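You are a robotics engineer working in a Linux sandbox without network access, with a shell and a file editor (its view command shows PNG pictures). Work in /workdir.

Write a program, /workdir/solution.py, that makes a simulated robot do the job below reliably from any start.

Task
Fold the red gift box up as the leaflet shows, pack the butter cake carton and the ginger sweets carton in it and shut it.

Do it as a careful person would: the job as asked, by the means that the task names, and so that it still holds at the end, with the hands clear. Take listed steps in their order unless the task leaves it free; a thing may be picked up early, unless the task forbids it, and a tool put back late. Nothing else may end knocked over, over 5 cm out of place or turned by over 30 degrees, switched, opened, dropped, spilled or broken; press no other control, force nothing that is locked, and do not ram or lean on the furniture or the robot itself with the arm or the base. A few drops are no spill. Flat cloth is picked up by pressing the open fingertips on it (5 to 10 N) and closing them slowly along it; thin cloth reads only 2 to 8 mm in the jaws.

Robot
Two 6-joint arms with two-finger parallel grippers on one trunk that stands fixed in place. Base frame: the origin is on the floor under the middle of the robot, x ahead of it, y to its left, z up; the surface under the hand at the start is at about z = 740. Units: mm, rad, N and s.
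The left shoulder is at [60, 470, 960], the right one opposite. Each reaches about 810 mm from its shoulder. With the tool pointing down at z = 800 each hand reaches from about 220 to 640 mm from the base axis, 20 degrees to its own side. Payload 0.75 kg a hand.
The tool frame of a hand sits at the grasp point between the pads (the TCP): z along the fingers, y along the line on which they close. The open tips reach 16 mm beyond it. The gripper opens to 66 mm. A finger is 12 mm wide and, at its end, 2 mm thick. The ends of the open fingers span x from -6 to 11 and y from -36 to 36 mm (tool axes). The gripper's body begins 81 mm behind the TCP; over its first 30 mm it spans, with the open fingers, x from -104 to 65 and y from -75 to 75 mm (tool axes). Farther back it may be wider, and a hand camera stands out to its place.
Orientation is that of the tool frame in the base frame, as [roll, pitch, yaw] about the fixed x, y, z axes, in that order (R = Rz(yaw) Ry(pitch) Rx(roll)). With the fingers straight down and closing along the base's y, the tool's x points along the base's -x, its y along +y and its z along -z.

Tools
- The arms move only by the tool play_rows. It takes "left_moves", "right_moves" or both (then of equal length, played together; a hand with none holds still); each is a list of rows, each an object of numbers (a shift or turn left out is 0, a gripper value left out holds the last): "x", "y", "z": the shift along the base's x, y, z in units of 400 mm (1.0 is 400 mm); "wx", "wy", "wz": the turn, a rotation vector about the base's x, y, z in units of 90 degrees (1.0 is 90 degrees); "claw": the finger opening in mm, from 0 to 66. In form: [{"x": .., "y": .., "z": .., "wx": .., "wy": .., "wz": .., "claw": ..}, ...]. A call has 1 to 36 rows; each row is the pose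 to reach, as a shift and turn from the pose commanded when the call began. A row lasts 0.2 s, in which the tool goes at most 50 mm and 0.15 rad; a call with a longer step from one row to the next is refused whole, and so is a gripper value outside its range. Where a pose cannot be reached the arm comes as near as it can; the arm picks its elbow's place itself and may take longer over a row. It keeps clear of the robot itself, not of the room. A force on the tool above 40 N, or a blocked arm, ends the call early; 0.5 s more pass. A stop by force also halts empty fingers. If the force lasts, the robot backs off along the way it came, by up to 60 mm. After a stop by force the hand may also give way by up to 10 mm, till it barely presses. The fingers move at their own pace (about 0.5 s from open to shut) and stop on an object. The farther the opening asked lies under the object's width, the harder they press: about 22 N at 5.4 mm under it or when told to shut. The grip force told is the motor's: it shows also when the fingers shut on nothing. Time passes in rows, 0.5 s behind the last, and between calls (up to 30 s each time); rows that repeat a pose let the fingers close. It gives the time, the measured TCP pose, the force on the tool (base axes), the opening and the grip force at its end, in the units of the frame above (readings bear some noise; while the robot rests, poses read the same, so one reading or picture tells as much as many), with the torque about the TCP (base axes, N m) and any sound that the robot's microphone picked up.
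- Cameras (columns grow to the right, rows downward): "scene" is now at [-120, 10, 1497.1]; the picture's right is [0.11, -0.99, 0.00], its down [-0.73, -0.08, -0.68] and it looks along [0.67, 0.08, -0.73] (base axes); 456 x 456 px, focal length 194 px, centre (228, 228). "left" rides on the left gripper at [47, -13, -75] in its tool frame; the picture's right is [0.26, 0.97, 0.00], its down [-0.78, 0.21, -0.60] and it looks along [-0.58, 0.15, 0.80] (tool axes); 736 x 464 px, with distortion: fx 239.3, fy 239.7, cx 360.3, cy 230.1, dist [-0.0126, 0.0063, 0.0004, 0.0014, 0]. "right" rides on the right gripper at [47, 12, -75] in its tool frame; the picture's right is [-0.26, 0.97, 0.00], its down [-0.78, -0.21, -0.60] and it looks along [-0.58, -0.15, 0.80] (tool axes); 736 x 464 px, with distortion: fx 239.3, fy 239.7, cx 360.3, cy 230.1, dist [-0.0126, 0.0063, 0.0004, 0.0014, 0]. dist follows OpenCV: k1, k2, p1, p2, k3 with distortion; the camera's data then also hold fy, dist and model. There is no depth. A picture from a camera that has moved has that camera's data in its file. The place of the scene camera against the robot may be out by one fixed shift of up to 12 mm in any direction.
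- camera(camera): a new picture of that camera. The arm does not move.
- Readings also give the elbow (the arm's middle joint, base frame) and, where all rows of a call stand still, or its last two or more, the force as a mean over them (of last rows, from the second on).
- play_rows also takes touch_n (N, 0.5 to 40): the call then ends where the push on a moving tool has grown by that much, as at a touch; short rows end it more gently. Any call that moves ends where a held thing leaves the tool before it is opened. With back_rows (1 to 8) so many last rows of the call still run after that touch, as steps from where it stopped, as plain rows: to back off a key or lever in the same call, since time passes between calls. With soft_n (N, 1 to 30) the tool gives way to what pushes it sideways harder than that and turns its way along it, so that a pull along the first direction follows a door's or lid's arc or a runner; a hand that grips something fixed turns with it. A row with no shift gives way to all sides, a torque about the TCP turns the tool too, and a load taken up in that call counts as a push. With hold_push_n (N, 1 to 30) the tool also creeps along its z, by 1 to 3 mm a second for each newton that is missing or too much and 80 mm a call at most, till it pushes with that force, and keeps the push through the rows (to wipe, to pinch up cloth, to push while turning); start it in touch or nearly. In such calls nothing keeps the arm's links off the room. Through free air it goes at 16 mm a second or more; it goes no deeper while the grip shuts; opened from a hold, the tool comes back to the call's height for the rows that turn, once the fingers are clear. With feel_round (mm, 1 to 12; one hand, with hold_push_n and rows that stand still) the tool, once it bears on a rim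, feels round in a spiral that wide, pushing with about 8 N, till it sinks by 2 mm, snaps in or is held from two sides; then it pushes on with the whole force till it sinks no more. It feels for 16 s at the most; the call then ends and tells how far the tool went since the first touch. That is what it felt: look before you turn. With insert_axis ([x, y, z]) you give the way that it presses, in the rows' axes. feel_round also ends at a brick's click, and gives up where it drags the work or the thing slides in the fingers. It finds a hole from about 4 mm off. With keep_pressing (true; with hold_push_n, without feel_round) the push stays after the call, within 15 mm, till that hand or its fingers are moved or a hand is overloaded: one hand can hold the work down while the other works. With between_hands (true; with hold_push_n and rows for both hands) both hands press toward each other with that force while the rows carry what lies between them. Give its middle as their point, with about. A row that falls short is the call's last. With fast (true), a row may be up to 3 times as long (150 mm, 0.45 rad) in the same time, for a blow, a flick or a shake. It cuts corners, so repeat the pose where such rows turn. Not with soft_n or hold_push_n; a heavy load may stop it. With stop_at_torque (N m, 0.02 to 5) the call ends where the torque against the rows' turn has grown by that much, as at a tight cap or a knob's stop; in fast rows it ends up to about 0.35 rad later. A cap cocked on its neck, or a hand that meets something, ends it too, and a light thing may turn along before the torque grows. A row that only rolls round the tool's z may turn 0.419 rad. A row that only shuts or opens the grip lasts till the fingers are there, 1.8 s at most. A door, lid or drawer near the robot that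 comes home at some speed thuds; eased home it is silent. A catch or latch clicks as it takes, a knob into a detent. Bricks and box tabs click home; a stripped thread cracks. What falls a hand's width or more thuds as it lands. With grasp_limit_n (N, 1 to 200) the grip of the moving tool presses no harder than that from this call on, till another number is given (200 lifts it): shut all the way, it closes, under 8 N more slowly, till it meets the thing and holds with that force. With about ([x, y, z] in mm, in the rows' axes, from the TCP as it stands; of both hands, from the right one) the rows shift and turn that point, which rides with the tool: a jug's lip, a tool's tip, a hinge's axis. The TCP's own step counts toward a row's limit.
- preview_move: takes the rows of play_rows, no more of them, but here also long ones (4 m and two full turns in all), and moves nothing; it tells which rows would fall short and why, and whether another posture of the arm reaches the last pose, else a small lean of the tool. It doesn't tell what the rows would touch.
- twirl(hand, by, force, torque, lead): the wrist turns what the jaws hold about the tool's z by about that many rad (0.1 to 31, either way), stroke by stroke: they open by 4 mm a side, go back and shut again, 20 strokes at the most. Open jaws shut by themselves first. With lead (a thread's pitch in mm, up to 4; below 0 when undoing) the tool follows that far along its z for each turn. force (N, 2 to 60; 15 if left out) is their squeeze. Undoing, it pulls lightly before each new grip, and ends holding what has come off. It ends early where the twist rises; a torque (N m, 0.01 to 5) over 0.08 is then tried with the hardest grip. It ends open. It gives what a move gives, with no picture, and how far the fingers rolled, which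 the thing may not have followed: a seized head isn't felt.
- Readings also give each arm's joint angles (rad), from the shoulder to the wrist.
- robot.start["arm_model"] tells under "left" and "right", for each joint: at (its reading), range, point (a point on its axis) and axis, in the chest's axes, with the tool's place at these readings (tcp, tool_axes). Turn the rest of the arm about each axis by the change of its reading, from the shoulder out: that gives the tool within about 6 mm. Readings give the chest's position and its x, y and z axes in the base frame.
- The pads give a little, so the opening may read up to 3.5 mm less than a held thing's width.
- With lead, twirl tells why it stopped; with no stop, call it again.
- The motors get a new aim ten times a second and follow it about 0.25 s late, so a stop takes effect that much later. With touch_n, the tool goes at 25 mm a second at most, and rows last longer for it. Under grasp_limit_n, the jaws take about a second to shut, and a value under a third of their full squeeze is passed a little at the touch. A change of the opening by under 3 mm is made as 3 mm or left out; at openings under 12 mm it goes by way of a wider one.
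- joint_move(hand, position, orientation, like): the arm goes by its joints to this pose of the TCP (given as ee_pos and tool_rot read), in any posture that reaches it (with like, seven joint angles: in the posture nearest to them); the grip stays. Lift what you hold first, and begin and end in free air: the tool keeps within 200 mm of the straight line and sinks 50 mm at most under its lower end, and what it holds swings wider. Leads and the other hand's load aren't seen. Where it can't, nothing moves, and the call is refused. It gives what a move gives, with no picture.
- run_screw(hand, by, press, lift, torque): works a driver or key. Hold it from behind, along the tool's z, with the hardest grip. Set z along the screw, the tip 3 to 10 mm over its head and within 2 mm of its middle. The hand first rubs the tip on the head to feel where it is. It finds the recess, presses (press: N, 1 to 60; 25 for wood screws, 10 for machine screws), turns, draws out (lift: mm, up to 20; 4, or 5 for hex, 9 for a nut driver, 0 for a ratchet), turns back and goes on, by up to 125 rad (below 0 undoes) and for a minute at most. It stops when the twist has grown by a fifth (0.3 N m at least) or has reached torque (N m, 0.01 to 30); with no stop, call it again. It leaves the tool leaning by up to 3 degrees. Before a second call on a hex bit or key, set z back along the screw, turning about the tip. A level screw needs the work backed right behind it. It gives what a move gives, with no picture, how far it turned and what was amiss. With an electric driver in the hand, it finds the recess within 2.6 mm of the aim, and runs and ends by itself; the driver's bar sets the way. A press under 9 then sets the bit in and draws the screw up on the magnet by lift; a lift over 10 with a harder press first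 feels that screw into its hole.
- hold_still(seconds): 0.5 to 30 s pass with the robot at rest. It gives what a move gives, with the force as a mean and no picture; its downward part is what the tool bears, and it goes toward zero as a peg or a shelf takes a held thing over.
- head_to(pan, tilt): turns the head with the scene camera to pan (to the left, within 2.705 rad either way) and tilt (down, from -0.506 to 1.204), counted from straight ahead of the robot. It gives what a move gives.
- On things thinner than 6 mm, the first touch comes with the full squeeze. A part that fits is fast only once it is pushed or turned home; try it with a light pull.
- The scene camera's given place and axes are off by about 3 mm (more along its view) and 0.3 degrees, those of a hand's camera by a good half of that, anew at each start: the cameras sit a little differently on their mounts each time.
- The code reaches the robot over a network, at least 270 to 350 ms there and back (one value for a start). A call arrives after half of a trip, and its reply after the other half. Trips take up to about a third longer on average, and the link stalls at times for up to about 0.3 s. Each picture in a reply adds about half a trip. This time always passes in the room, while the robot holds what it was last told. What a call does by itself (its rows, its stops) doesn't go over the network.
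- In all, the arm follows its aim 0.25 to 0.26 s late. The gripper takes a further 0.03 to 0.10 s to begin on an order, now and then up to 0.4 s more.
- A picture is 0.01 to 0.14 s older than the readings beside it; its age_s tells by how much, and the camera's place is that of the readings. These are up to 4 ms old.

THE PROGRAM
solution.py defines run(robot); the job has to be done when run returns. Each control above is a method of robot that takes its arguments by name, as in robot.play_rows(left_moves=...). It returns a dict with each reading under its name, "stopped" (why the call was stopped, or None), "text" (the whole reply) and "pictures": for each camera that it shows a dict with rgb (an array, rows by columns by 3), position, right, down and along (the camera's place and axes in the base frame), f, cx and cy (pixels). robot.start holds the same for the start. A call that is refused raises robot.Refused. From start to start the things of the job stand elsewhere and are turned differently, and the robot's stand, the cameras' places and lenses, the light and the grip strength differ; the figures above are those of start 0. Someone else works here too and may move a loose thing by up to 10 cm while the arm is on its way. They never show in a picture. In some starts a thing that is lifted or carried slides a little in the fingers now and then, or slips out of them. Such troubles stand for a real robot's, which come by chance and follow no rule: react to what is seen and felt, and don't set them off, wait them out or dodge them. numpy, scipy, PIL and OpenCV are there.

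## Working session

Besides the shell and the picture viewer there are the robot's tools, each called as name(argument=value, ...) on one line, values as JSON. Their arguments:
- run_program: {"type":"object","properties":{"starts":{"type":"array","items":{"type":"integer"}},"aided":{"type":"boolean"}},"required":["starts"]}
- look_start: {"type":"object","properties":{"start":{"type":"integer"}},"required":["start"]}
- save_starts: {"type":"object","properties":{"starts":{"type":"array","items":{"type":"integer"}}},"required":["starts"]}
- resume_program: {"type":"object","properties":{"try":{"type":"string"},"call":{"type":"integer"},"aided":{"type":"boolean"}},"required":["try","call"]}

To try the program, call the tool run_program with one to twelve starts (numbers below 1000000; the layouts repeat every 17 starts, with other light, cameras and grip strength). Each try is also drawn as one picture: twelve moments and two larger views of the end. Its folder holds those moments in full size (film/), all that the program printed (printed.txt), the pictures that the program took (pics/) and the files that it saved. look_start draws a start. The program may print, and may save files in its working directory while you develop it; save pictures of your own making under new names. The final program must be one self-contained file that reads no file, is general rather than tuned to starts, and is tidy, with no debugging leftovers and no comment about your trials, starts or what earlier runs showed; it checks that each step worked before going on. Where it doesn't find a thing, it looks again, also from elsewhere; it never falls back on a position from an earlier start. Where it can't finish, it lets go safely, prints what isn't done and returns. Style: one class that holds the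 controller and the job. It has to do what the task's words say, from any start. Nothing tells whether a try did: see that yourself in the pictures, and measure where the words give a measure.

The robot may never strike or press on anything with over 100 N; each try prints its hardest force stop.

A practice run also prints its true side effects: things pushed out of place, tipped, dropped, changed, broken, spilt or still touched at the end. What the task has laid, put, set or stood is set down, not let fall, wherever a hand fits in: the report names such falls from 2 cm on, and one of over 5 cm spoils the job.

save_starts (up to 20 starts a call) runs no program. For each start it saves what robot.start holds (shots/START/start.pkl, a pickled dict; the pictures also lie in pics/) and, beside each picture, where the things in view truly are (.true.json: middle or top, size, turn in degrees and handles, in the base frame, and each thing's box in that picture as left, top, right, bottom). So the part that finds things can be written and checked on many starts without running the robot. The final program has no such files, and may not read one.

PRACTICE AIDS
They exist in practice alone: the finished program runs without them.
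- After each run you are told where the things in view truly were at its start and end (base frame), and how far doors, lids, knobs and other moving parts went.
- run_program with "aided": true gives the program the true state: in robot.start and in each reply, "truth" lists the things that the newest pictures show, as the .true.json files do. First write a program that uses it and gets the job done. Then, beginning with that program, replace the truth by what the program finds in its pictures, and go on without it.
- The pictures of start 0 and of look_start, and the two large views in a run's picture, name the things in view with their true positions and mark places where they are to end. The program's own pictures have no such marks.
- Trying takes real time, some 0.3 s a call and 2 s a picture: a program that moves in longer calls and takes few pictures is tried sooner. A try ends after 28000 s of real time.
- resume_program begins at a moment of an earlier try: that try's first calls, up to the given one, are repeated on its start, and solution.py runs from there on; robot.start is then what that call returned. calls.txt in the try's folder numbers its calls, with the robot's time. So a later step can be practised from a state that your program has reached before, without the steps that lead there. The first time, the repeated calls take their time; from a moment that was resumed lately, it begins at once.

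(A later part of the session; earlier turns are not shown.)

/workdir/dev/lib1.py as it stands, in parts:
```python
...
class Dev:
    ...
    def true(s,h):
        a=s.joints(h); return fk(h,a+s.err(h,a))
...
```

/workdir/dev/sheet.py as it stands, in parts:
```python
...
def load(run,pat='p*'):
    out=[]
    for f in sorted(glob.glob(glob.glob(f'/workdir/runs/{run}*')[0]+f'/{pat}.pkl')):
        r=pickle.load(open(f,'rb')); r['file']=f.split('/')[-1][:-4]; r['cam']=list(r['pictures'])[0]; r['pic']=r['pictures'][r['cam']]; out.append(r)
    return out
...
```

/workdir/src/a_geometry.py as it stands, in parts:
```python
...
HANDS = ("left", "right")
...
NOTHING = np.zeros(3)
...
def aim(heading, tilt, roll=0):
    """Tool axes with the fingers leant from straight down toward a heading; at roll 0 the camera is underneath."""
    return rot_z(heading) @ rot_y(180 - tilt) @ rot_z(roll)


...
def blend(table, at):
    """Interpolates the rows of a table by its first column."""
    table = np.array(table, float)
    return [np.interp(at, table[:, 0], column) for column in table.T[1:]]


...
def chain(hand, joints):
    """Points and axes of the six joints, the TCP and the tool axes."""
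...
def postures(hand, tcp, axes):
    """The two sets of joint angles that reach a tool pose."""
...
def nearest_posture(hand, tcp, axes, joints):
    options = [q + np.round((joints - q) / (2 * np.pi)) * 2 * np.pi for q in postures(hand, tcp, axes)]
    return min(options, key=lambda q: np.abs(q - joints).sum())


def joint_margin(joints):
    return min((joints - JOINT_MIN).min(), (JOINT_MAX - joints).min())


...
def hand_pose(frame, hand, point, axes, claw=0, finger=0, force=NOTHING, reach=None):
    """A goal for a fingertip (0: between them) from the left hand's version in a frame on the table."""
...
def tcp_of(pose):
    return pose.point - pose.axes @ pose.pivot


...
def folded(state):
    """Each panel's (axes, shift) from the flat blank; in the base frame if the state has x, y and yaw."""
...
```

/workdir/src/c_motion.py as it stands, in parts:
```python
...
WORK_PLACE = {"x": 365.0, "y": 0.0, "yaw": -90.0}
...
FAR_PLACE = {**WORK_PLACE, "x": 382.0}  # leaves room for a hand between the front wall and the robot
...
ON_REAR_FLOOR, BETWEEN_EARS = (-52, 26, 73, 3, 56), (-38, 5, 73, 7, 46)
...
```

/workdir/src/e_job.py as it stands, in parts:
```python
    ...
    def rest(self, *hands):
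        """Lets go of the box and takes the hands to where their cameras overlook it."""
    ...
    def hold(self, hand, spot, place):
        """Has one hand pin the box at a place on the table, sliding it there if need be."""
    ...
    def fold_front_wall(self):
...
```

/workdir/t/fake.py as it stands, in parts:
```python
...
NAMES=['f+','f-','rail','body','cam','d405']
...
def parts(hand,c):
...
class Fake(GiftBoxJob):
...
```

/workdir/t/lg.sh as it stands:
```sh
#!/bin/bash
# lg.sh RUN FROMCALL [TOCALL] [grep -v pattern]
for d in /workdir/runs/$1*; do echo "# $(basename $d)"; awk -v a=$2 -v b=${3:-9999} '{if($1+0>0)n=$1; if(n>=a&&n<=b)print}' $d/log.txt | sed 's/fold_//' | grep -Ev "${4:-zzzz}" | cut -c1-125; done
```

```bash
cd /workdir; cat dev/ops.py; sed -n 1,122p dev/lib1.py | cut -c1-220
```

```text
def cs(a): return np.cos(rad(a)),np.sin(rad(a))
def HP(d,h,x,y,az,tilt,roll,c=0,N=0,dz=0):
    z=(6 if h=="right" else 4)+5*abs(cs(roll)[0])*cs(tilt)[1]
    return d.P([x,y,z+dz],az,tilt,roll,c,F=(0,0,-N))
def hold(d,h,x,y,az,tilt=35,roll=0,z0=24,N=10,c=0):
    H=lambda N=0,dz=0:HP(d,h,x,y,az,tilt,roll,c,N,dz)
    d.go(**{h:H(0,z0)},quiet=True)
    d.go(**{h:[H(0,2)]+[H(N*k/4) for k in(1,2,3,4)]},v=8,tag='hold')
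def up(d,h,dz=40,**k):
    g=d.des[h]; d.go(**{h:[(*g[:4],g[4]/2),(*g[:4],g[4]*0),(g[0]+[0,0,dz],*g[1:4],g[4]*0)]},v=15,**k)
def kf(K,a): K=np.array(K,float); return [np.interp(a,K[:,0],K[:,i]) for i in range(1,K.shape[1])]
def M(h,p,az,t,r,c=0,f=0,F=(0,0,0)):
    m=[-1,1,1]
    return (p,az,t,r,c,f,F) if h=='left' else (np.multiply(p,m),180-az,t,-r,c,-f,np.multiply(F,m))
def ear(d,h,k,K):
    A=dict(d.ang); a0=d.ang[h[0]+k[1:]]
    def W(a,gap=0,N=0,dp=(0,0,0)):
        o=kf(K,a); p,n=against(k,dict(A,**{k:a}),-130,74 if k[1]=='b' else -74,aim(*o),gap=gap); return d.P(*M(h,p+dp,*o,F=n*N))
    go=lambda w,**kw:d.go(**{h:w},**kw)
    go([W(a0,10,dp=(-45,-30 if k[1]=='b' else 0,60)),W(a0,10,dp=(-40,0,10)),W(a0,8)],v=25,quiet=True)
    go([W(a,0,1+a/90) for a in(0,20,40,60,75,90,110,130,150)],v=9,quiet=True)
    go([W(a,0,3) for a in(160,168)],v=5,tag=168)
    go([W(a) for a in(150,130,110,90)]+[W(80,5),W(80,5,dp=(-60,0,60))],v=14,tag='out')
def via(d,h,G,n=6):
    """poses leading through G with the wrist joints interpolated"""
    q0=d.q[h].copy(); c0=d.des[h][2]; out=[]
    for g in G:
        q1=ik(h,g[0],g[1]); p,R=fk(h,q0); a=p+R@TIP; b=g[0]+g[1]@TIP
        for f in np.arange(1,n)/n:
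            q=q0+(q1-q0)*f
            for _ in range(12):
                Pp,A,p,R=chain(h,q); t=p+R@TIP; Jm=np.cross(A,t-Pp)[:3].T
                q[:3]+=Jm.T@np.linalg.solve(Jm@Jm.T+400*np.eye(3),a+(b-a)*f-t); q[2]=max(q[2],rad(33))
            out.append((*fk(h,q),c0+(g[2]-c0)*f))
        out.append(g); q0=q1; c0=g[2]
    return out
def travel(d,v=40,**k): d.go(**{h:via(d,h,G) for h,G in k.items()},v=v,quiet=True)
def need(c):
    if "fake" in __import__("sys").argv[0]: return
    if not c: log('abort'); raise SystemExit
def flap(d,h,skip=False):
    go=lambda w,**kw:d.go(**{h:w},**kw)
    def W(s,Fr=0,Ft=0,dp=(0,0,0),t=14):
        co,si=cs(s); E=on('li',{'lt':s/2,'li':s/2},-223.4,0,-1.5)
        return d.P(*M(h,E+dp+[0,0,2*(h=='right')],0,t,-90,66,1,F=Fr*np.array([co,0,-si])+Ft*np.array([si,0,co])))
    if not skip:
        travel(d,**{h:[W(0,dp=(-9,0,120))]})
        go([W(0,dp=(-9,0,40)),W(0,dp=(-9,0,12))],v=25,quiet=True)
        go([W(0,dp=(-8,0,0)),W(0,3),W(0,5)],v=4,tag='push')
    go([W(a,5+a/8,min(1.5,a/10)) for a in(5,10,15,20,30)],v=5,tag='lift')
    go([W(a,10,2) for a in(40,50,60)],v=5,tag=60)
    go([W(a,10,2) for a in(70,80,90)],v=5,tag=90)
    go([W(70,6),W(50,2),W(40,dp=(-10,0,8)),W(30,dp=(-20,0,5))],v=10,tag='off')
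def sweep(d,h,top=110):
    go=lambda w,**kw:d.go(**{h:w},**kw)
    def S(o,s,r,c,N=0,dp=(0,0,0),t=45):
        co,si=cs(o+s); return d.P(*M(h,on('li',{'lo':o,'lt':s*.2,'li':s*.8},-163.1-r,-25,-1.5)+dp,0,t,-90,c,1,F=N*np.array([si,0,co])))
    go([S(0,0,75,66,dp=(0,0,30)),S(0,0,68,66,dp=(0,0,11))],v=12,quiet=True)
    go([S(0,0,48,66,dp=(0,0,11)),S(3,25,40,66),S(20,32,25,66,1),S(45,34,18,66,2,t=50)],v=8,tag=45)
    go([S(60,34,16,66,2,t=55),S(75,34,14,66,2,t=60),S(90,34,12,66,2,t=65),S(top,34,12,66,2,t=70)],v=8,tag=top)
    go([S(75,30,14,66,t=60),S(45,25,18,66,t=55),S(45,25,18,66,dp=(-50,0,10),t=55)],v=14,tag='off')
def II(d,h,x,z,N,H=0,t=77): return d.P(*M(h,[x,0,z],0,t,0,40,F=(H,0,-N)))
def roll(d,h):
    k=h[0]; P=lambda *a,**kw:d.P(*M(h,*a,**kw)); I=lambda *a:II(d,h,*a); m=np.array([-SIGN[h],1,1])
    def G(l,tag,v=5):
        d.go(**{h:l},v=v,quiet=True); A=d.ang
        log(d.calls,tag,[A[n] for n in(k+'o',k+'t',k+'i','F','B',k+'fe',k+'be')],d.tip(h,d.des[h][3])[::2],d.state()[:19],d.last[h+'_gripper_width'])
    def U(x,z,t,N=0,c=None,w=None):
        c=(x+95.5)/cs(t)[0] if c is None else c; R=d.B@Rx(rad(np.interp(t,[15,48],[12,0])))@aim(*M(h,[0,0,0],0,t,-90)[1:4]); o=TIP+[0,SIGN[h]*(c if w is None else w)/2,0]
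        return (d.c+d.B@(m*[x,-20,z])-R@o,R,c,o,np.array([0,0,-N]))
    def V(o,a,b,r,t,N=0,dp=(0,0,0)):
        p,n=against('li',{'lo':o,'lt':a,'li':b},-163.1-r,0,aim(0,t,0),40); return P(p+dp,0,t,0,40,F=N*n)
    o=45,3,22
    travel(d,**{h:[P([-230,0,130],0,50,0,40)]})
    d.go(**{h:[V(*o,10,62,dp=(-45,0,25)),V(*o,10,62,dp=(-22,0,0))]},v=25,quiet=True)
    G([V(*o,10,62),V(75,8,26,12,70,2),V(90,12,30,14,77,4)],90,10)
    need(d.ang[k+'o']>80)
    G([I(-76,80,6,2),I(-74,74,12,1),I(-73,68,16,1,62)],16,4)
    G([I(-73,65,20,1,55),I(-74,62,20,1,47),I(-76,60,20,1,40)],40,4)
    G([I(-76,62,10,0,40),I(-76,72,3,0,45),I(-85,92,0,0,55),I(-135,92,0,0,60),P([-165,0,90],0,55,-30,40),U(-150,80,50,c=45)],'lift',14)
    G([U(-125,78,50,c=45),U(-100,85,50,c=45),U(-75,80,48,1,c=38),U(-66,66,28,4)],'on',6)
    G([U(-65,56,22,6),U(-66,48,15,7),U(-70,42,8,7),U(-74,32,0,4,24)],'d',4)
    G([U(-74,24,-20,2,35)],'tilt',4)
    G([U(-78,24,-20,4,0,28)]*3,'pinch')
    for i in range(2):
        G([U(-85,24,-20,2,24),U(-85,24,3,2,14)],'back',4); G([U(-85,24,3,4,0,10)]*3,'shut')
        G([U(-85,24,-6,10,0,12),U(-85,24,-16,12,0,18)],'rock',3)
    G([U(-85,24,-14,4,24)]*3,'open',3)
    G([U(-75,24,0,0,30),U(-75,100,0,0,30)],'out',12)
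def pack(d,h,name,z0):
    t=d.things[name]; c=np.array(t['centre']); H=t['size'][2]; dz=3*(h=='right')
    Rp=d.B@Rx(rad(7))@aim(*M(h,[0,0,0],0,0,0)[1:4])
    Rg=min((Rz(rad(t['yaw']+a))@DOWN for a in(0,180)),key=lambda R:abs(ik(h,c,R)[5]))
    G=lambda z,cl:(np.r_[c[:2],740+H-11+z+dz]-Rg@TIP,Rg,cl,TIP,np.zeros(3))
    Q=lambda y,z,cl:(d.c+d.B@[0,y,z+H-11+dz]-Rp@TIP,Rp,cl,TIP,np.zeros(3))
    travel(d,**{h:[G(120,66)]}); d.go(**{h:[G(30,66)]},quiet=True); d.go(**{h:[G(0,66)]},v=8,tag='down')
    d.go(**{h:[G(0,0)]*6},grasp_limit_n=6,tag='grip'); log(d.last[h+'_gripper_width'],d.last[h+'_gripper_force'])
    d.go(**{h:[G(90,0)]},tag='lift'); travel(d,25,**{h:[Q(-25,85,0)]}); d.frame()
    d.go(**{h:[Q(-3,72,0),Q(4,z0+20,0)]},v=10,tag='in'); d.go(**{h:[Q(6,z0+3,0)]},v=4,tag='set'); log(d.things[name])
    d.go(**{h:[Q(6,z0+3,54)]*3},tag='open'); d.go(**{h:[Q(2,z0+30,54),Q(-3,72,40),Q(-25,85,40)]},v=12,tag='out'); log(d.things[name])
def ridge(d,h,N=13,y=-15):
    I=lambda x,z,N=0,t=70:d.P(*M(h,[x,y,z],0,t,0,56,F=(0,0,-N)))
    travel(d,**{h:[I(-120,120,0,60)]}); d.go(**{h:[I(-78,85)]},quiet=True); d.go(**{h:[I(-78,72,4),I(-78,70,N),I(-78,70,N)]},v=4,tag='ridge')
def TP(d,h,L,T,x,c,r=24,N=0):
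    p=on('T',{'B':90,'L':L,'T':T},x,229.6+r); return d.P(*M(h,p,0,90,L+T-180,c,F=(0,0,-N)))
def tuck(d,h,top=135):
    go=lambda w,**kw:d.go(**{h:w},**kw); L=d.ang['L']; W=lambda T,x,c:TP(d,h,L,T,x,c)
    travel(d,**{h:[W(0,-150,50)]}); go([W(0,-55,50)],tag='at'); go([W(0,-55,0)]*5,grasp_limit_n=200,tag='pinch')
    go([W(T,-55,0) for T in range(10,91,10)],v=10,tag=90); go([W(T,-55,0) for T in(100,110,120,top)],v=10,tag=top)
    go([W(T,-55,0) for T in range(120,69,-10)]+[W(70,-55,20)]*3+[W(70,-160,20)],v=12,tag='off')
def WP(d,h,L,w,r=42,gap=0,N=0,c=None,dp=(0,0,0)):
    A={'B':90,'L':L,'lw':w}; c=min(r*cs(w)[1]+8,66) if c is None else c
    p,n=against('lw',A,-82-r,183,aim(0,90,L),c,-1,gap); return d.P(*M(h,p+dp,0,90,L,c,-1,F=n*N))
def wing(d,h):
    go=lambda w,**kw:d.go(**{h:w},**kw); L=d.ang['L']; W=lambda *a,**k:WP(d,h,L,*a,**k)
    travel(d,**{h:[W(0,gap=12,dp=(-60,0,0))]}); go([W(0,gap=12)],tag='at')
    go([W(a,N=1) for a in range(0,91,15)],v=9,tag=90)
    go([W(a,38,N=1) for a in range(105,166,15)],v=7,tag=165)
    go([W(172,36,c=0)]*5,grasp_limit_n=10,tag='pinch'); log(d.last[h+'_gripper_width'])
    go([W(a,38) for a in range(160,89,-15)]+[W(90,38,dp=(-70,0,0))],v=12,tag='off')
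def shut(d):
    def V(L,T,r,a,gap=0,N=0,dx=0,H=0,t=68):
        A={'B':90,'L':L,'T':T}; f=on('T',A,15+dx,229.6+r,-1.5); b=on('L',A,15+dx,229.6-a,-1.5)
        return W(f,b,gap,N,H,t)
    def W(f,b,gap=0,N=0,H=0,t=68):
        f=np.array(f,float); u=b-f; Q=Rx(np.arctan2(u[2],u[1])); R=d.B@Q@aim(180,t,0); p=(f+b)/2+Q@[0,0,4+gap]
        return (d.c+d.B@p-R@TIP,R,min(66,np.linalg.norm(u)),TIP,d.B@[0,H,-N])
    L=d.ang['L']; T=d.ang['T']
    d.go(right=V(L,T,24,8,18,dx=170),quiet=True); d.jump('right',V(L,T,24,8,18,dx=170),True)
    d.go(right=[V(L,T,24,8,18,dx=90),V(L,T,24,8,18)],quiet=True); d.go(right=[V(a,T,24,8,N=3) for a in(L,-5,5,15)],v=7,tag=15); d.go(right=V(26,T,20,14,N=3),v=5,tag=26)
    up(d,'left',15); S=lambda x,y,z:d.P([x,y,z],-24,64,0)
    d.go(left=[d.P([-150,-30,110],0,62,0),S(-140,75,80),S(-5,70,55)],quiet=True); d.go(left=S(-5,61,55),v=5,tag='stop')
    d.go(right=[V(a,T,20,20,N=2) for a in(35,45)],v=7,tag=45)
    d.go(right=V(45,T,40,32),v=5,tag='wide'); d.pic('scene')
    d.go(right=[V(45,a,40,32,H=2) for a in(70,80,90,100)],v=4,tag=100); d.go(right=[V(45,a,38,32,H=4) for a in(110,120)],v=4,tag=120)
    d.go(right=[V(a,b,r,32,H=3,N=2) for a,b,r in((52,120,36),(60,120,32),(66,118,28))],v=4,tag=66); d.go(right=V(73,112,20,32,H=1,N=3),v=4,tag=73); d.pic('scene')
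    E=lambda L,N:W([15,-70,np.interp(L,[73,90],[100,74])],on('L',{'B':90,'L':L},15,229.6-30,-1.5),N=N)
    d.go(right=[E(a,4) for a in(75,80,86)],v=4,tag=86)
    for N in(5,10,15): d.go(right=[E(90,N)]*2,v=3,tag=N)
    d.go(left=S(-80,85,70),quiet=True); up(d,'right',60); d.wait(3); d.pic('scene')
import pickle, json, time, base64
np.set_printoptions(suppress=True,linewidth=200,precision=1)
HANDS=('left','right'); BAND=rad([.19,1.04,.48,.22,.22,.24]); TIP=np.array([2.5,0,15.])
SHORT={'front wall':'F','back wall':'B','lid':'L','tuck flap':'T','left front ear':'lfe','right front ear':'rfe','left back ear':'lbe','right back ear':'rbe','left outer wall':'lo','left wall top':'lt','left inner wall':
STATE=None
def log(*a):
    with open('log.txt','a') as f: print(*a,file=f)
class Dev:
    def __init__(s, robot):
        s.robot=robot; s.last=robot.start; s.calls=0; s.n=0; s.ang={}; s.things={}
        if STATE: s.__dict__.update(pickle.loads(base64.b64decode(STATE)))
        else:
            s.cmd={h:s.read(h) for h in HANDS}; s.des={h:(*s.true(h),66.) for h in HANDS}
            s.slack={h:np.zeros(6) for h in HANDS}; s.bias={h:np.zeros(6) for h in HANDS}
            s.q={h:s.joints(h)+s.err(h,s.joints(h)) for h in HANDS}
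            s.note(robot.start); s.frame()
            for h in HANDS: s.jump(h,s.des[h])
    def note(s,r):
        for t in r.get('truth',[]):
            n=t['name'].replace('red gift box ','')
            if n in SHORT: s.ang[SHORT[n]]=t['now']
            s.things[n]=t
        s.seen=[SHORT[t['name'][13:]] for t in r.get('truth',[]) if 'now' in t]
    def frame(s):
        b=s.things['red gift box']; s.c=np.array([*b['centre'][:2],740.]); s.B=Rz(rad(b['yaw']))
    def call(s,name,**kw):
        r=getattr(s.robot,name)(**kw); s.calls+=1; s.note(r)
        if 'left_ee_pos' in r: s.last={k:v for k,v in r.items() if k!='pictures'}
        return r
    def save(s): pickle.dump({k:v for k,v in s.__dict__.items() if k!='robot'},open(f's{s.calls:03d}.st','wb'))
    def read(s,h): return np.array(s.last[h+'_ee_pos'],float),Rot.from_euler('xyz',s.last[h+'_tool_rot']).as_matrix()
    def near(s,h,p,R,q):
        c=[ik(h,p,R,f) for f in (0,1)]
        assert c[0] is not None and wdist(h,p,R)<605.5,('reach',h,p,wdist(h,p,R))
        for a in c: a[3:]+=np.round((q-a)[3:]/(2*np.pi))*2*np.pi
        return min(c,key=lambda a:abs(a-q).sum())
    def joints(s,h): return s.near(h,*s.read(h),signed(h,s.last[h+'_joint angles']))
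    def err(s,h,a): return rad(CAL[h][:6]+KG*grav(h,a))
    def order(s,h,q): return q-s.err(h,q)+BAND*s.slack[h]-rad([0,1.15,-.24,0,-.04,0]+grav(h,q)*[0,0,.2,.43,.38,.2])
    def give(s,h,q,F):
        Pp,A,p,R=chain(h,q); return np.cross(A,p+R@TIP-Pp)@F/1000/[90,180,270,90,70,25]
    def true(s,h):
        a=s.joints(h); return fk(h,a+s.err(h,a))
    def P(s,p,az,tilt,roll=0,claw=0,f=0,F=(0,0,0)):
        """pose from box frame point for finger f (0 middle, +-1 finger at +-y)"""
        R=s.B@aim(az,tilt,roll); o=TIP+[0,f*claw/2,0]
        return (s.c+s.B@np.array(p,float)-R@o,R,claw,o,s.B@np.array(F,float))
    def tip(s,h,o=TIP):
        p,R=s.true(h); return s.B.T@(p+R@o-s.c)
    def go(s,left=None,right=None,v=20,learn=0,tag='',quiet=False,**kw):
        told=[h for h,g in(('left',left),('right',right)) if g is not None]
        W={h:([s.des[h]] if g is None else [g] if isinstance(g,tuple) else list(g)) for h,g in(('left',left),('right',right))}
        m=max(map(len,W.values())); W={h:[s.des[h]]+w+[w[-1]]*(m-len(w)) for h,w in W.items()}
        path={h:[] for h in W}
        for k in range(m):
            n=1
            for h,w in W.items():
                a,b=w[k],w[k+1]; ang=np.linalg.norm(rotvec(b[1]@a[1].T))
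                n=max(n,int(np.ceil(np.linalg.norm(b[0]-a[0])/v-1e-6)),int(np.ceil(ang/min(.09,v/100))))
            for h,w in W.items():
                a,b=w[k],w[k+1]; o=b[3] if len(b)>3 else TIP; r=rotvec(b[1]@a[1].T)
                for f in np.arange(1,n+1)/n:
                    R=rotmat(r*f)@a[1]; path[h].append(((a[0]+a[1]@o)*(1-f)+(b[0]+b[1]@o)*f-R@o,R,a[2]*(1-f)+b[2]*f,(a[4] if len(a)>4 else 0)*(1-f)+(b[4] if len(b)>4 else np.zeros(3))*f))
        cm={h:[] for h in W}
        for h in W:
            for p,R,c,F in path[h]:
                q=s.near(h,p,R,s.q[h])
                assert (q>LO).all() and (q<HI).all(),('limit',h,np.degrees(q))
                if abs(q-s.q[h]).max()>.4: log('fast joint',h,np.degrees(q))
                s.slack[h]=np.clip(s.slack[h]+(q-s.q[h])/rad(.2),-1,1); s.q[h]=q
                pc,Rc=fk(h,s.order(h,q)+s.give(h,q,F))
                cm[h].append((pc-s.bias[h][:3],Rc@rotmat(-s.bias[h][3:]),c))
            s.des[h]=W[h][-1]
        stops=0
        while cm[h]:
            prev={k:s.cmd[k] for k in W}; rows={k:[] for k in W}
            for i in range(len(cm[h])):
                n=max(int(max(np.linalg.norm(cm[k][i][0]-prev[k][0])/48,np.linalg.norm(rotvec(cm[k][i][1]@prev[k][1].T))/.145))+1 for k in W)
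                for k in W:
                    a,b=prev[k],cm[k][i]; prev[k]=b
                    rows[k]+=[(a[0]+(b[0]-a[0])*f,rotmat(rotvec(b[1]@a[1].T)*f)@a[1],b[2]) for f in np.arange(1,n+1)/n]
            args={}
            for k in W:
                p0,R0=s.cmd[k]
                args[k+'_moves']=[dict(zip(('x','y','z','wx','wy','wz','claw'),map(float,np.r_[(p-p0)/400,rotvec(R@R0.T)/(np.pi/2),min(66,c)]))) for p,R,c in rows[k][:36]]
                s.cmd[k]=rows[k][:36][-1][:2]
            r=s.call('play_rows',**args,**kw); done=36
            extra=[l for l in r['text'].split('\n') if not l.startswith(('left_','right_','time','chest','head','left joints','right joints','stops so far'))]
            if extra: log('!!',[e[:110] for e in extra])
            if r['stopped'] and 'left the tool' in r['text'] and stops<6:
                import re; stops+=1; done=int(re.search(r'row (\d+)',r['text'])[1])-1
                for k in W: s.cmd[k]=s.read(k)
            elif r['stopped'] or 'out of reach' in r['text']: raise SystemExit
            cm={k:rows[k][done:] for k in W}
        out=[]
        for h in told:
            p,R=s.true(h); d=s.des[h]; o=d[3] if len(d)>3 else TIP
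            e=np.r_[p-d[0],rotvec(d[1].T@R)]
            if learn: s.bias[h]+=learn*e
            out+=[h[0].upper(),s.tip(h,o),'e',s.B.T@(p+R@o-d[0]-d[1]@o),'F',(s.B.T@s.last[h+'_contact_force']).round().astype(int)]
        if not quiet: log(s.calls,tag,*out,s.state())
        s.save(); return r
    def jump(s,h,g,flip=False):
        q=ik(h,g[0],g[1],flip); s.slack[h]=np.clip(s.slack[h]+(q-s.q[h])/rad(.2),-1,1); s.q[h]=q; s.bias[h]=np.zeros(6)
        qc=s.order(h,q); p,R=fk(h,qc); k=SIGN[h]; t=s.last['time']
        r=s.call('joint_move',hand=h,position=p.tolist(),orientation=Rot.from_matrix(R).as_euler('xyz').tolist(),like=[k*qc[0],qc[1],0.,qc[2],k*qc[3],qc[4],k*qc[5]])
        s.cmd[h]=(p,R); s.des[h]=(g[0],g[1],s.des[h][2])
        0 and log(s.calls,'jump',h,round(s.last['time']-t,1),np.degrees(s.joints(h)-qc).round(2).tolist(),s.slack[h],[l for l in r['text'].split('\n') if not l.startswith(('left','right','time','chest','head'))]); s.save
    def state(s):
        b=s.things['red gift box']
        return '| %s %d t%d '%((s.B.T@(b['centre']-s.c)).round().astype(int),b['yaw'],b['tilt'])+' '.join(f'{k}={s.ang[k]:.0f}' for k in s.changed())
    def changed(s):
        old=s.__dict__.setdefault('told',{}); c=[k for k in SHORT.values() if k in s.seen and abs(s.ang[k]-old.get(k,0))>.7]
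        old.update({k:s.ang[k] for k in c}); return c
    def settle(s,n=2,**kw):
        s.go(**kw,learn=.8,quiet=True)
        for i in range(n): s.go(**{h:s.des[h] for h in HANDS if h in kw},learn=.6,quiet=i<n-1)
    def wait(s,t): s.call('hold_still',seconds=t); log(s.calls,'wait',t,s.state()); s.save()
    def pic(s,cam,tag=''):
        r=s.call('camera',camera=cam); r['last']=s.last; r['cmd']=s.cmd
        pickle.dump(r,open(f'p{s.calls:03d}_{cam}{tag}.pkl','wb')); s.save()
        return r
```

```bash
cd /workdir; t/lg.sh 068_start0 100 260 | head -90; ls runs | tail; ls runs/068_start0 | grep '\.st' | tr '\n' ' ' | cut -c1-900
```

```text
# 068_start0
103 back_wall L -156,97,24 e2,-1,-1 F-5,-9,5 c40 | 
103 back_wall R -44,78,3 e0,-2,0 F2,1,28 c55 | 
104 back_wall L -104,98,15 e-1,0,-2 F-6,-9,5 c16 | lbe=36
104 back_wall R -44,78,3 e0,-2,0 F2,1,28 c55 | 
105 back_wall L -103,98,15 e0,0,-1 F-7,-9,6 c2 | lbe=48
105 back_wall R -44,78,3 e0,-2,0 F3,1,25 c55 | 
109 back_wall L -112,61,42 e-2,-1,-1 F1,2,4 c2 | B=76 lbe=6 x=296 y=1
110 slide L -110,63,42 e1,-1,-1 F-4,-8,7 c2 | x=383 y=-2 yaw=-91
111 back_wall L -107,27,34 e1,1,4 F1,7,-4 c3 | B=141 lbe=-22 x=380
112 back_wall L -110,62,41 e0,-1,-1 F-3,-8,5 c31 | B=70 lbe=3 x=367 y=5 yaw=-95
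113 back_wall L -191,62,111 e-1,0,-1 F3,9,-7 c31 | 
== back 121 218 B=70 lbe=3 x=367 y=5 yaw=-95
128 slide R -47,15,4 e8,-17,1 F-10,-17,25 c56 | B=68 x=375
129 hold R -57,31,14 e-2,-1,-7 F-1,-1,-6 c56 | x=381 y=3
137 flick L -54,-130,11 e-2,-2,-1 F1,1,6 c66 | 
137 flick R -51,24,4 e2,-1,1 F-1,-1,25 c56 | 
138 flick L -53,-119,1 e-1,0,1 F-12,-15,7 c66 | 
138 flick R -50,25,4 e2,-1,1 F-11,0,22 c56 | 
139 flick L -60,-79,48 e-8,9,-7 F-2,-3,-5 c66 | x=384 yaw=-97
139 flick R -50,24,4 e3,-1,1 F-6,3,22 c56 | 
140 flick L -52,-116,76 e0,-3,-3 F10,6,-4 c66 | 
140 flick R -51,24,4 e2,-1,1 F-7,-4,23 c56 | 
141 flick L -51,-114,118 e1,-1,-2 F0,1,-7 c66 | 
141 flick R -51,24,4 e2,-1,1 F-8,-7,22 c56 | 
== flick front 145 261 B=67 lbe=3 x=384 y=4 yaw=-97
148 flick L -55,-131,11 e-3,-3,-1 F2,2,4 c66 | 
148 flick R -50,24,4 e3,-1,1 F-7,-7,22 c56 | 
149 flick L -54,-119,1 e-2,0,1 F-13,-17,7 c66 | 
149 flick R -50,24,4 e3,-1,1 F-3,7,23 c56 | 
150 flick L -62,-80,47 e-10,10,-8 F-2,-1,-5 c66 | 
150 flick R -49,23,4 e3,-2,1 F-6,6,23 c55 | 
151 flick L -52,-116,76 e0,-2,-4 F9,6,-5 c66 | 
151 flick R -50,22,4 e3,-3,1 F3,1,22 c55 | 
152 flick L -51,-116,118 e1,-1,-2 F1,1,-7 c66 | 
152 flick R -50,22,4 e3,-3,1 F3,0,22 c55 | 
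== flick front 156 284 B=67 lbe=3 x=385 y=4 yaw=-97
159 flick L -53,-130,11 e-1,-2,-1 F3,1,4 c66 | 
159 flick R -50,22,4 e3,-3,1 F2,1,24 c55 | 
160 flick L -53,-119,1 e-1,0,1 F-8,-15,7 c66 | 
160 flick R -49,22,4 e4,-2,1 F3,11,24 c55 | 
161 flick L -65,-76,46 e-13,12,-9 F-3,-4,-3 c66 | B=66 y=6 yaw=-100
161 flick R -47,15,4 e6,-9,1 F-8,3,23 c55 | 
162 flick L -52,-114,77 e0,-1,-3 F9,7,-4 c66 | 
162 flick R -47,17,4 e6,-8,1 F-3,-6,26 c56 | 
163 flick L -51,-114,119 e1,-1,-1 F-1,1,-7 c66 | 
163 flick R -47,17,4 e6,-8,1 F-3,-7,26 c56 | 
== flick front 167 308 B=66 lbe=3 x=383 y=6 yaw=-99
FAIL no lift
066_start0
066_start1
066_start14
066_start5
067_start0
067_start1
067_start14
068_start0
068_start1
068_start14
s001.st s002.st s008.st s010.st s012.st s017.st s020.st s022.st s025.st s027.st s029.st s034.st s037.st s039.st s040.st s042.st s044.st s045.st s046.st s047.st s048.st s050.st s051.st s053.st s055.st s056.st s057.st s058.st s059.st s060.st s061.st s062.st s063.st s064.st s065.st s066.st s067.st s068.st s069.st s070.st s072.st s073.st s075.st s078.st s080.st s082.st s083.st s084.st s086.st s087.st s088.st s089.st s090.st s091.st s092.st s093.st s095.st s102.st s103.st s104.st s105.st s106.st s108.st s109.st s110.st s111.st s112.st s113.st s118.st s121.st s123.st s125.st s126.st s127.st s128.st s129.st s131.st s132.st s134.st s136.st s137.st s138.st s139.st s140.st s141.st s143.st s145.st s147.st s148.st s149.st s150.st s151.st s152.st s154.st s156.st s158.st s159.st s160.st s161.st s162.st s163.st s165.st s167.st 
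```

View /workdir/start0/pics/000_scene.png

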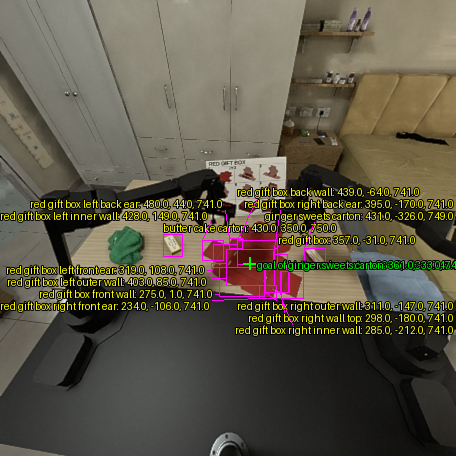

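```bash
cd /workdir/t; cat > f3.py <<'E'
from fake import *
import itertools
res=[]
P=parts('left',0)
for bx,h,roll,fl,e0,e1,e2 in itertools.product((340,382),(-45,-35,-24,-12,0,12),(90,-90),(0,1),(48,60),(30,0,-20),(0,-25,-45)):
    box={**WORK_PLACE,'x':bx}; q=None; m=999; c=999; sing=999; what=''
    for F in range(0,150,12):
        ear,=blend([(0,e0),(90,e1),(146,e2)],F)
        A,s=folded({'front':F,'left front ear':ear})['left front ear']
        p=hand_pose(box,'left',A@[-110,-98,0]+s,A@aim(h,90,roll),0)
        q=postures('left',tcp_of(p),p.axes)[fl] if q is None else nearest_posture('left',tcp_of(p),p.axes,q)
        m=min(m,np.degrees(joint_margin(q))); sing=min(sing,abs(np.degrees(q[4])))
        for n,(E,x) in list(zip(NAMES,P))[2:]:
            w=x@p.axes.T+tcp_of(p)
            for k,d in (('plat',np.hypot(np.maximum(w[:,0]-173,0),np.maximum(w[:,2]-833,0)).min()),('tab',w[:,2].min()-740)):
                if d<c: c=d; what=f'{n}/{k}@{F}'
    res.append((min(m,c,sing),bx,h,roll,fl,e0,e1,e2,round(m),round(c),round(sing),what))
for r in sorted(res,reverse=True)[:25]: print(r)
E
python3 f3.py
```

```text
(np.float64(-3.9229178366650785), 382, 12, 90, 1, 60, 0, -25, 24, -4, 7, 'cam/tab@84')
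(np.float64(-3.9229178366650785), 382, 12, 90, 1, 60, 0, -45, 24, -4, 7, 'cam/tab@84')
(np.float64(-3.9229178366650785), 340, 12, 90, 1, 60, 0, -25, 25, -4, 8, 'cam/tab@84')
(np.float64(-3.9229178366650785), 340, 12, 90, 1, 60, 0, -45, 25, -4, 8, 'cam/tab@84')
(np.float64(-4.327821989728477), 382, 12, 90, 1, 48, 0, -25, 24, -4, 27, 'cam/tab@72')
(np.float64(-4.327821989728477), 382, 12, 90, 1, 48, 0, -45, 24, -4, 27, 'cam/tab@72')
(np.float64(-4.327821989728477), 340, 12, 90, 1, 48, 0, -25, 25, -4, 29, 'cam/tab@72')
(np.float64(-4.327821989728477), 340, 12, 90, 1, 48, 0, -45, 25, -4, 29, 'cam/tab@72')
(np.float64(-6.697296127248364), 382, 12, 90, 1, 60, 30, -45, 17, -7, 7, 'cam/tab@96')
(np.float64(-6.697296127248364), 382, 12, 90, 1, 48, 30, -45, 17, -7, 27, 'cam/tab@96')
(np.float64(-6.697296127248364), 340, 12, 90, 1, 60, 30, -45, 20, -7, 8, 'cam/tab@96')
(np.float64(-6.697296127248364), 340, 12, 90, 1, 48, 30, -45, 20, -7, 29, 'cam/tab@96')
(np.float64(-10.442180365844138), 382, 12, 90, 1, 60, 30, -25, 17, -10, 7, 'cam/tab@108')
(np.float64(-10.442180365844138), 382, 12, 90, 1, 48, 30, -25, 17, -10, 27, 'cam/tab@108')
(np.float64(-10.442180365844138), 340, 12, 90, 1, 60, 30, -25, 19, -10, 8, 'cam/tab@108')
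(np.float64(-10.442180365844138), 340, 12, 90, 1, 48, 30, -25, 19, -10, 29, 'cam/tab@108')
(np.float64(-12.788615649589929), 382, 12, 90, 1, 60, -20, -25, 23, -13, 7, 'cam/tab@72')
(np.float64(-12.788615649589929), 382, 12, 90, 1, 60, -20, -45, 23, -13, 7, 'cam/tab@72')
(np.float64(-12.788615649589929), 340, 12, 90, 1, 60, -20, -25, 19, -13, 8, 'cam/tab@72')
(np.float64(-12.788615649589929), 340, 12, 90, 1, 60, -20, -45, 19, -13, 8, 'cam/tab@72')
(np.float64(-14.230223146974481), 382, 12, 90, 1, 48, -20, -25, 22, -14, 27, 'cam/tab@72')
(np.float64(-14.230223146974481), 382, 12, 90, 1, 48, -20, -45, 22, -14, 27, 'cam/tab@72')
(np.float64(-14.230223146974481), 340, 12, 90, 1, 48, -20, -25, 19, -14, 29, 'cam/tab@72')
(np.float64(-14.230223146974481), 340, 12, 90, 1, 48, -20, -45, 19, -14, 29, 'cam/tab@72')
(np.float64(-22.54812082791932), 382, 0, 90, 1, 60, 0, -25, 15, -23, 20, 'cam/tab@84')
```

```bash
cd /workdir/t; sed -i 's/(-45,-35,-24,-12,0,12)/(12,16,20,24,28)/; s/(340,382)/(382,400,420)/; s/(30,0,-20),(0,-25,-45)/(15,0,-10),(-25,)/' f3.py; python3 f3.py; cd ..; python3 - <<'E'
import json
for n in range(17):
    T=json.load(open(f'/workdir/shots/{n}/pics/000_scene.true.json'))['things']
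    print(n,[(t['name'][:6],[round(v) for v in t['centre'][:2]],round(t.get('yaw',0))) for t in T if not t['name'].startswith('red gift box ') and 'centre' in t and not t['name'].startswith('goal')])
E
```

```text
(np.float64(2.7550382284334773), 420, 16, 90, 1, 60, 0, -25, 25, 3, 6, 'cam/tab@84')
(np.float64(2.084014175138691), 420, 16, 90, 1, 60, 15, -25, 21, 2, 6, 'cam/tab@108')
(np.float64(0.0), 420, 28, 90, 1, 60, 15, -25, 23, 0, 10, 'd405/plat@0')
(np.float64(0.0), 420, 28, 90, 1, 60, 0, -25, 23, 0, 14, 'd405/plat@0')
(np.float64(0.0), 420, 28, 90, 1, 60, -10, -25, 23, 0, 16, 'd405/plat@0')
(np.float64(0.0), 420, 28, 90, 1, 48, 15, -25, 27, 0, 27, 'd405/plat@0')
(np.float64(0.0), 420, 28, 90, 1, 48, 0, -25, 28, 0, 30, 'd405/plat@0')
(np.float64(0.0), 420, 28, 90, 1, 48, -10, -25, 28, 0, 32, 'd405/plat@0')
(np.float64(0.0), 420, 24, 90, 1, 60, 15, -25, 25, 0, 11, 'd405/plat@0')
(np.float64(0.0), 420, 24, 90, 1, 60, 0, -25, 28, 0, 13, 'd405/plat@0')
(np.float64(0.0), 420, 24, 90, 1, 60, -10, -25, 29, 0, 13, 'd405/plat@0')
(np.float64(0.0), 420, 24, 90, 1, 48, 15, -25, 25, 0, 27, 'd405/plat@0')
(np.float64(0.0), 420, 24, 90, 1, 48, 0, -25, 28, 0, 30, 'd405/plat@0')
(np.float64(0.0), 420, 24, 90, 1, 48, -10, -25, 29, 0, 30, 'd405/plat@0')
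(np.float64(0.0), 420, 20, 90, 1, 60, 15, -25, 23, 0, 8, 'd405/plat@0')
(np.float64(0.0), 420, 20, 90, 1, 60, 0, -25, 28, 0, 8, 'd405/plat@0')
(np.float64(0.0), 420, 20, 90, 1, 60, -10, -25, 29, 0, 8, 'd405/plat@0')
(np.float64(0.0), 420, 20, 90, 1, 48, 15, -25, 23, 0, 27, 'd405/plat@0')
(np.float64(0.0), 420, 20, 90, 1, 48, 0, -25, 28, 0, 28, 'd405/plat@0')
(np.float64(0.0), 420, 20, 90, 1, 48, -10, -25, 29, 0, 28, 'd405/plat@0')
(np.float64(0.0), 420, 16, 90, 1, 48, 15, -25, 21, 0, 26, 'd405/plat@0')
(np.float64(0.0), 420, 16, 90, 1, 48, 0, -25, 25, 0, 26, 'd405/plat@0')
(np.float64(0.0), 400, 28, 90, 1, 60, 15, -25, 23, 0, 11, 'd405/plat@0')
(np.float64(0.0), 400, 28, 90, 1, 60, 0, -25, 23, 0, 15, 'd405/plat@0')
(np.float64(0.0), 400, 28, 90, 1, 60, -10, -25, 23, 0, 17, 'd405/plat@0')
0 [('red gi', [357, -31], -112), ('butter', [430, 350], -140), ('ginger', [431, -326], 28)]
1 [('red gi', [352, 19], -60), ('butter', [434, 337], -26), ('ginger', [429, -320], 123)]
2 [('red gi', [328, -98], -78), ('butter', [383, 240], -178), ('ginger', [348, -381], 39)]
3 [('red gi', [325, 187], -97), ('butter', [429, 436], -25), ('ginger', [364, -265], -22)]
4 [('red gi', [332, -28], -121), ('butter', [431, 266], -5), ('ginger', [438, -301], -106)]
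5 [('red gi', [288, -14], -106), ('butter', [342, 309], 174), ('ginger', [324, -329], 7)]
6 [('red gi', [350, 44], -107), ('butter', [395, 365], 6), ('ginger', [413, -289], -33)]
7 [('red gi', [339, 1], -92), ('butter', [371, 411], -48), ('ginger', [403, -257], -180)]
8 [('red gi', [386, -148], -121), ('butter', [440, 222], -87), ('ginger', [439, -461], 50)]
9 [('red gi', [332, 75], -63), ('butter', [365, 372], -27), ('ginger', [412, -259], 118)]
10 [('red gi', [341, 92], -59), ('butter', [382, 403], -149), ('ginger', [348, -205], 47)]
11 [('red gi', [329, 129], -79), ('butter', [376, 364], -45), ('ginger', [375, -202], 49)]
12 [('red gi', [302, 42], -99), ('butter', [320, 367], 47), ('ginger', [351, -249], -1)]
13 [('red gi', [343, -113], -90), ('butter', [332, 299], 35), ('ginger', [343, -403], 156)]
14 [('red gi', [326, -22], -64), ('butter', [391, 305], 162), ('ginger', [339, -379], 154)]
15 [('red gi', [379, -38], -114), ('butter', [383, 286], 1), ('ginger', [417, -279], 87)]
16 [('red gi', [428, -146], -126), ('butter', [467, 191], -68), ('ginger', [487, -438], -63)]
```

```bash
cd /workdir; grep -h -B7 -A3 "!!" runs/067*/log.txt runs/068*/log.txt | grep -v "^--" | cut -c1-260 | grep -E "front|!!|FAIL" | head -40; cd t; python3 f1.py | grep -E "front|flick"
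```

```text
63 !! play_rows ["left hand out of reach, approached as far as the arm can: row 4 (row 4: the arm would meet the robot's body; short by 5.0 mm and 0"]
== flick front 146 260 F=18 B=67 L=-9 lbe=4 x=386 y=7 yaw=-97
149 fold_front_wall L -40,-126,4 e0,-2,-2 F3,1,4 c66 | 
150 !! play_rows ['stopped in row 26 (left hand): the force on the tool passed its limit at 40 N (the readings are from after the stop); the commande']
150 fold_front_wall L -36,-15,38 e4,-3,7 F1,1,2 c30 | F=140 B=67 lfe=-10 rfe=-10 x=388
FAIL a move was stopped: stopped in row 26 (left hand): the force on the tool passed its limit at 40 N (the readings are from after the stop); the commanded pose is now the measured one
== flick front 167 308 F=21 B=65 lbe=3 x=388 y=9 yaw=-104
170 fold_front_wall L -52,-125,8 e0,-3,-1 F1,1,4 c66 | 
170 fold_front_wall R -50,21,4 e4,-5,1 F-5,-7,25 c56 | 
171 !! play_rows ['stopped in row 24 (left hand): the force on the tool passed its limit at 40 N (the readings are from after the stop); the commande']
171 fold_front_wall L -48,-22,48 e4,-9,14 F4,8,2 c30 | F=126 x=391 yaw=-107
171 fold_front_wall R -52,26,4 e3,1,1 F0,3,1 c56 | 
FAIL a move was stopped: stopped in row 24 (left hand): the force on the tool passed its limit at 40 N (the readings are from after the stop); the commanded pose is now the measured one
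flick +14 l  go cam/lid=3
flick +15 l  go cam/lid=3
flick +16 l  go cam/lid=3
flick +18 l  go shift cam/lid=3
flick +19 l  go shift cam/lid=3
fold_front_wall +17 l  go cam/lid=3
fold_front_wall +18 l  go rail/rail=6 cam/lid=3
fold_front_wall +19 l  go cam/lid=3
fold_front_wall +20 l  go shift cam/lid=3
```

```bash
cd /workdir/t; cat > f4.py <<'E'
from fake import *
j=Fake(); j.rest(*HANDS); j.box.update(FAR_PLACE,back=67,yaw=-97)
j.hold('right',ON_REAR_FLOOR,FAR_PLACE); j.box['front']=18
o=j.order
def order(h,q,force=NOTHING):
    if h=='left' and not j.swinging:
        P,A,t,R=chain(h,q); J=np.c_[np.cross(A,t-P)/1000,A]; 
        print(np.degrees(q),force,np.abs(np.linalg.inv(J)[:3]).round(0).max(0))
    return o(h,q,force)
j.order=order
j.fold_front_wall()
E
python3 f4.py | tail -52; grep -n "^150\|^171" ../runs/067_start*/calls.txt ../runs/068_start*/calls.txt | cut -c1-200
```

```text
[ -65.   26.   94.   15.   54. -146.] [0. 0. 0.] [2. 3. 4. 0. 3. 2.]
../runs/067_start0/calls.txt:150:150 259.2 s joint_move
../runs/067_start1/calls.txt:150:150 276.1 s play_rows
../runs/067_start14/calls.txt:150:150 265.7 s joint_move
../runs/068_start0/calls.txt:150:150 275.2 s play_rows
../runs/068_start1/calls.txt:150:150 276.1 s play_rows
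../runs/068_start1/calls.txt:171:171 322.8 s play_rows
../runs/068_start14/calls.txt:150:150 272.1 s play_rowsTraceback (most recent call last):
  File "/workdir/t/f4.py", line 11, in <module>
    j.fold_front_wall()
    ~~~~~~~~~~~~~~~~~^^
  File "<string>", line 922, in fold_front_wall
  File "<string>", line 633, in go
  File "/workdir/t/fake.py", line 63, in move
    try: super().move(t,pace,**o)
         ~~~~~~~~~~~~^^^^^^^^^^^^
  File "<string>", line 642, in move
  File "<string>", line 639, in command
  File "/workdir/t/f4.py", line 9, in order
    return o(h,q,force)
  File "/workdir/t/fake.py", line 55, in order
    else: s.claw=sys._getframe(1).f_locals['pose'].claw; s.check(h,q); s.claw=None
                 ~~~~~~~~~~~~~~~~~~~~~~~~~^^^^^^^^
KeyError: "local variable ''pose'' is not defined"
```

```bash
cd /workdir/t; sed -i 's/^def order(h,q,force=NOTHING):/def order(h,q,force=NOTHING):\n    pose=sys._getframe(1).f_locals.get("pose")/' f4.py; python3 f4.py | tail -52 | awk 'NR%2==0'; cd ..; python3 - <<'E'
import sys; sys.path.insert(0,'t')
from common import *
import os
print(sorted(os.listdir('runs/067_start1/film')))
E
```

```text
[ -65.   27.   95.   15.   52. -147.] [0. 0. 0.] [2. 3. 4. 1. 3. 2.]
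[ -65.   30.   96.   16.   48. -148.] [0. 0. 0.] [2. 2. 4. 1. 2. 2.]
[ -65.   33.   97.   17.   45. -150.] [0. 0. 0.] [2. 2. 4. 1. 2. 3.]
[ -65.   36.   97.   18.   41. -152.] [0. 0. 0.] [2. 2. 4. 1. 2. 3.]
[ -64.   37.   95.   18.   41. -150.] [ 1. -0. -0.] [2. 2. 4. 1. 2. 3.]
[ -64.   36.   95.   17.   43. -149.] [ 2. -1.  0.] [2. 2. 4. 1. 2. 3.]
[ -63.   36.   94.   17.   44. -148.] [ 2. -1.  1.] [2. 2. 4. 1. 2. 3.]
[ -63.   35.   93.   16.   45. -147.] [ 3. -1.  1.] [2. 2. 4. 1. 2. 3.]
[ -62.   34.   93.   17.   44. -146.] [ 3. -2.  1.] [2. 2. 4. 1. 2. 3.]
[ -61.   33.   94.   16.   41. -145.] [ 3. -2.  1.] [2. 2. 4. 1. 2. 3.]
[ -59.   32.   96.   16.   38. -144.] [ 3. -2.  1.] [2. 2. 4. 1. 2. 3.]
[ -57.   30.   99.   12.   31. -139.] [ 4. -2.  0.] [2. 2. 4. 2. 2. 3.]
[ -54.   30.  101.    1.   25. -128.] [ 5. -3. -1.] [2. 2. 4. 2. 3. 3.]
[ -52.   31.  101.   -5.   23. -121.] [ 4. -2. -3.] [2. 2. 4. 2. 2. 3.]
[ -52.   32.   99.   -6.   23. -120.] [ 4. -2. -4.] [2. 2. 4. 2. 2. 3.]
[ -51.   34.   98.   -6.   23. -119.] [ 4. -2. -5.] [2. 2. 4. 2. 2. 3.]
fold_front_wall +18 l  go rail/rail=6
[ -52.   33.   99.   -6.   23. -120.] [ 2. -1. -2.] [2. 2. 4. 2. 2. 3.]
[ -53.   31.  101.   -5.   23. -122.] [0. 0. 0.] [2. 2. 4. 2. 2. 3.]
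[ -57.   30.   99.   12.   31. -139.] [0. 0. 0.] [2. 2. 4. 2. 2. 3.]
[ -60.   32.   95.   16.   40. -145.] [0. 0. 0.] [2. 2. 4. 1. 2. 3.]
[ -60.   32.   95.   16.   40. -145.] [0. 0. 0.] [2. 2. 4. 1. 2. 3.]
[ -60.   29.   94.   15.   43. -143.] [0. 0. 0.] [2. 2. 4. 1. 2. 3.]
[ -60.   27.   93.   14.   47. -142.] [0. 0. 0.] [2. 2. 4. 1. 3. 3.]
['00_0s.png', '01_17s.png', '02_40s.png', '03_64s.png', '04_79s.png', '05_97s.png', '06_113s.png', '07_134s.png', '08_161s.png', '09_212s.png', '10_237s.png', '11_276s.png']
```

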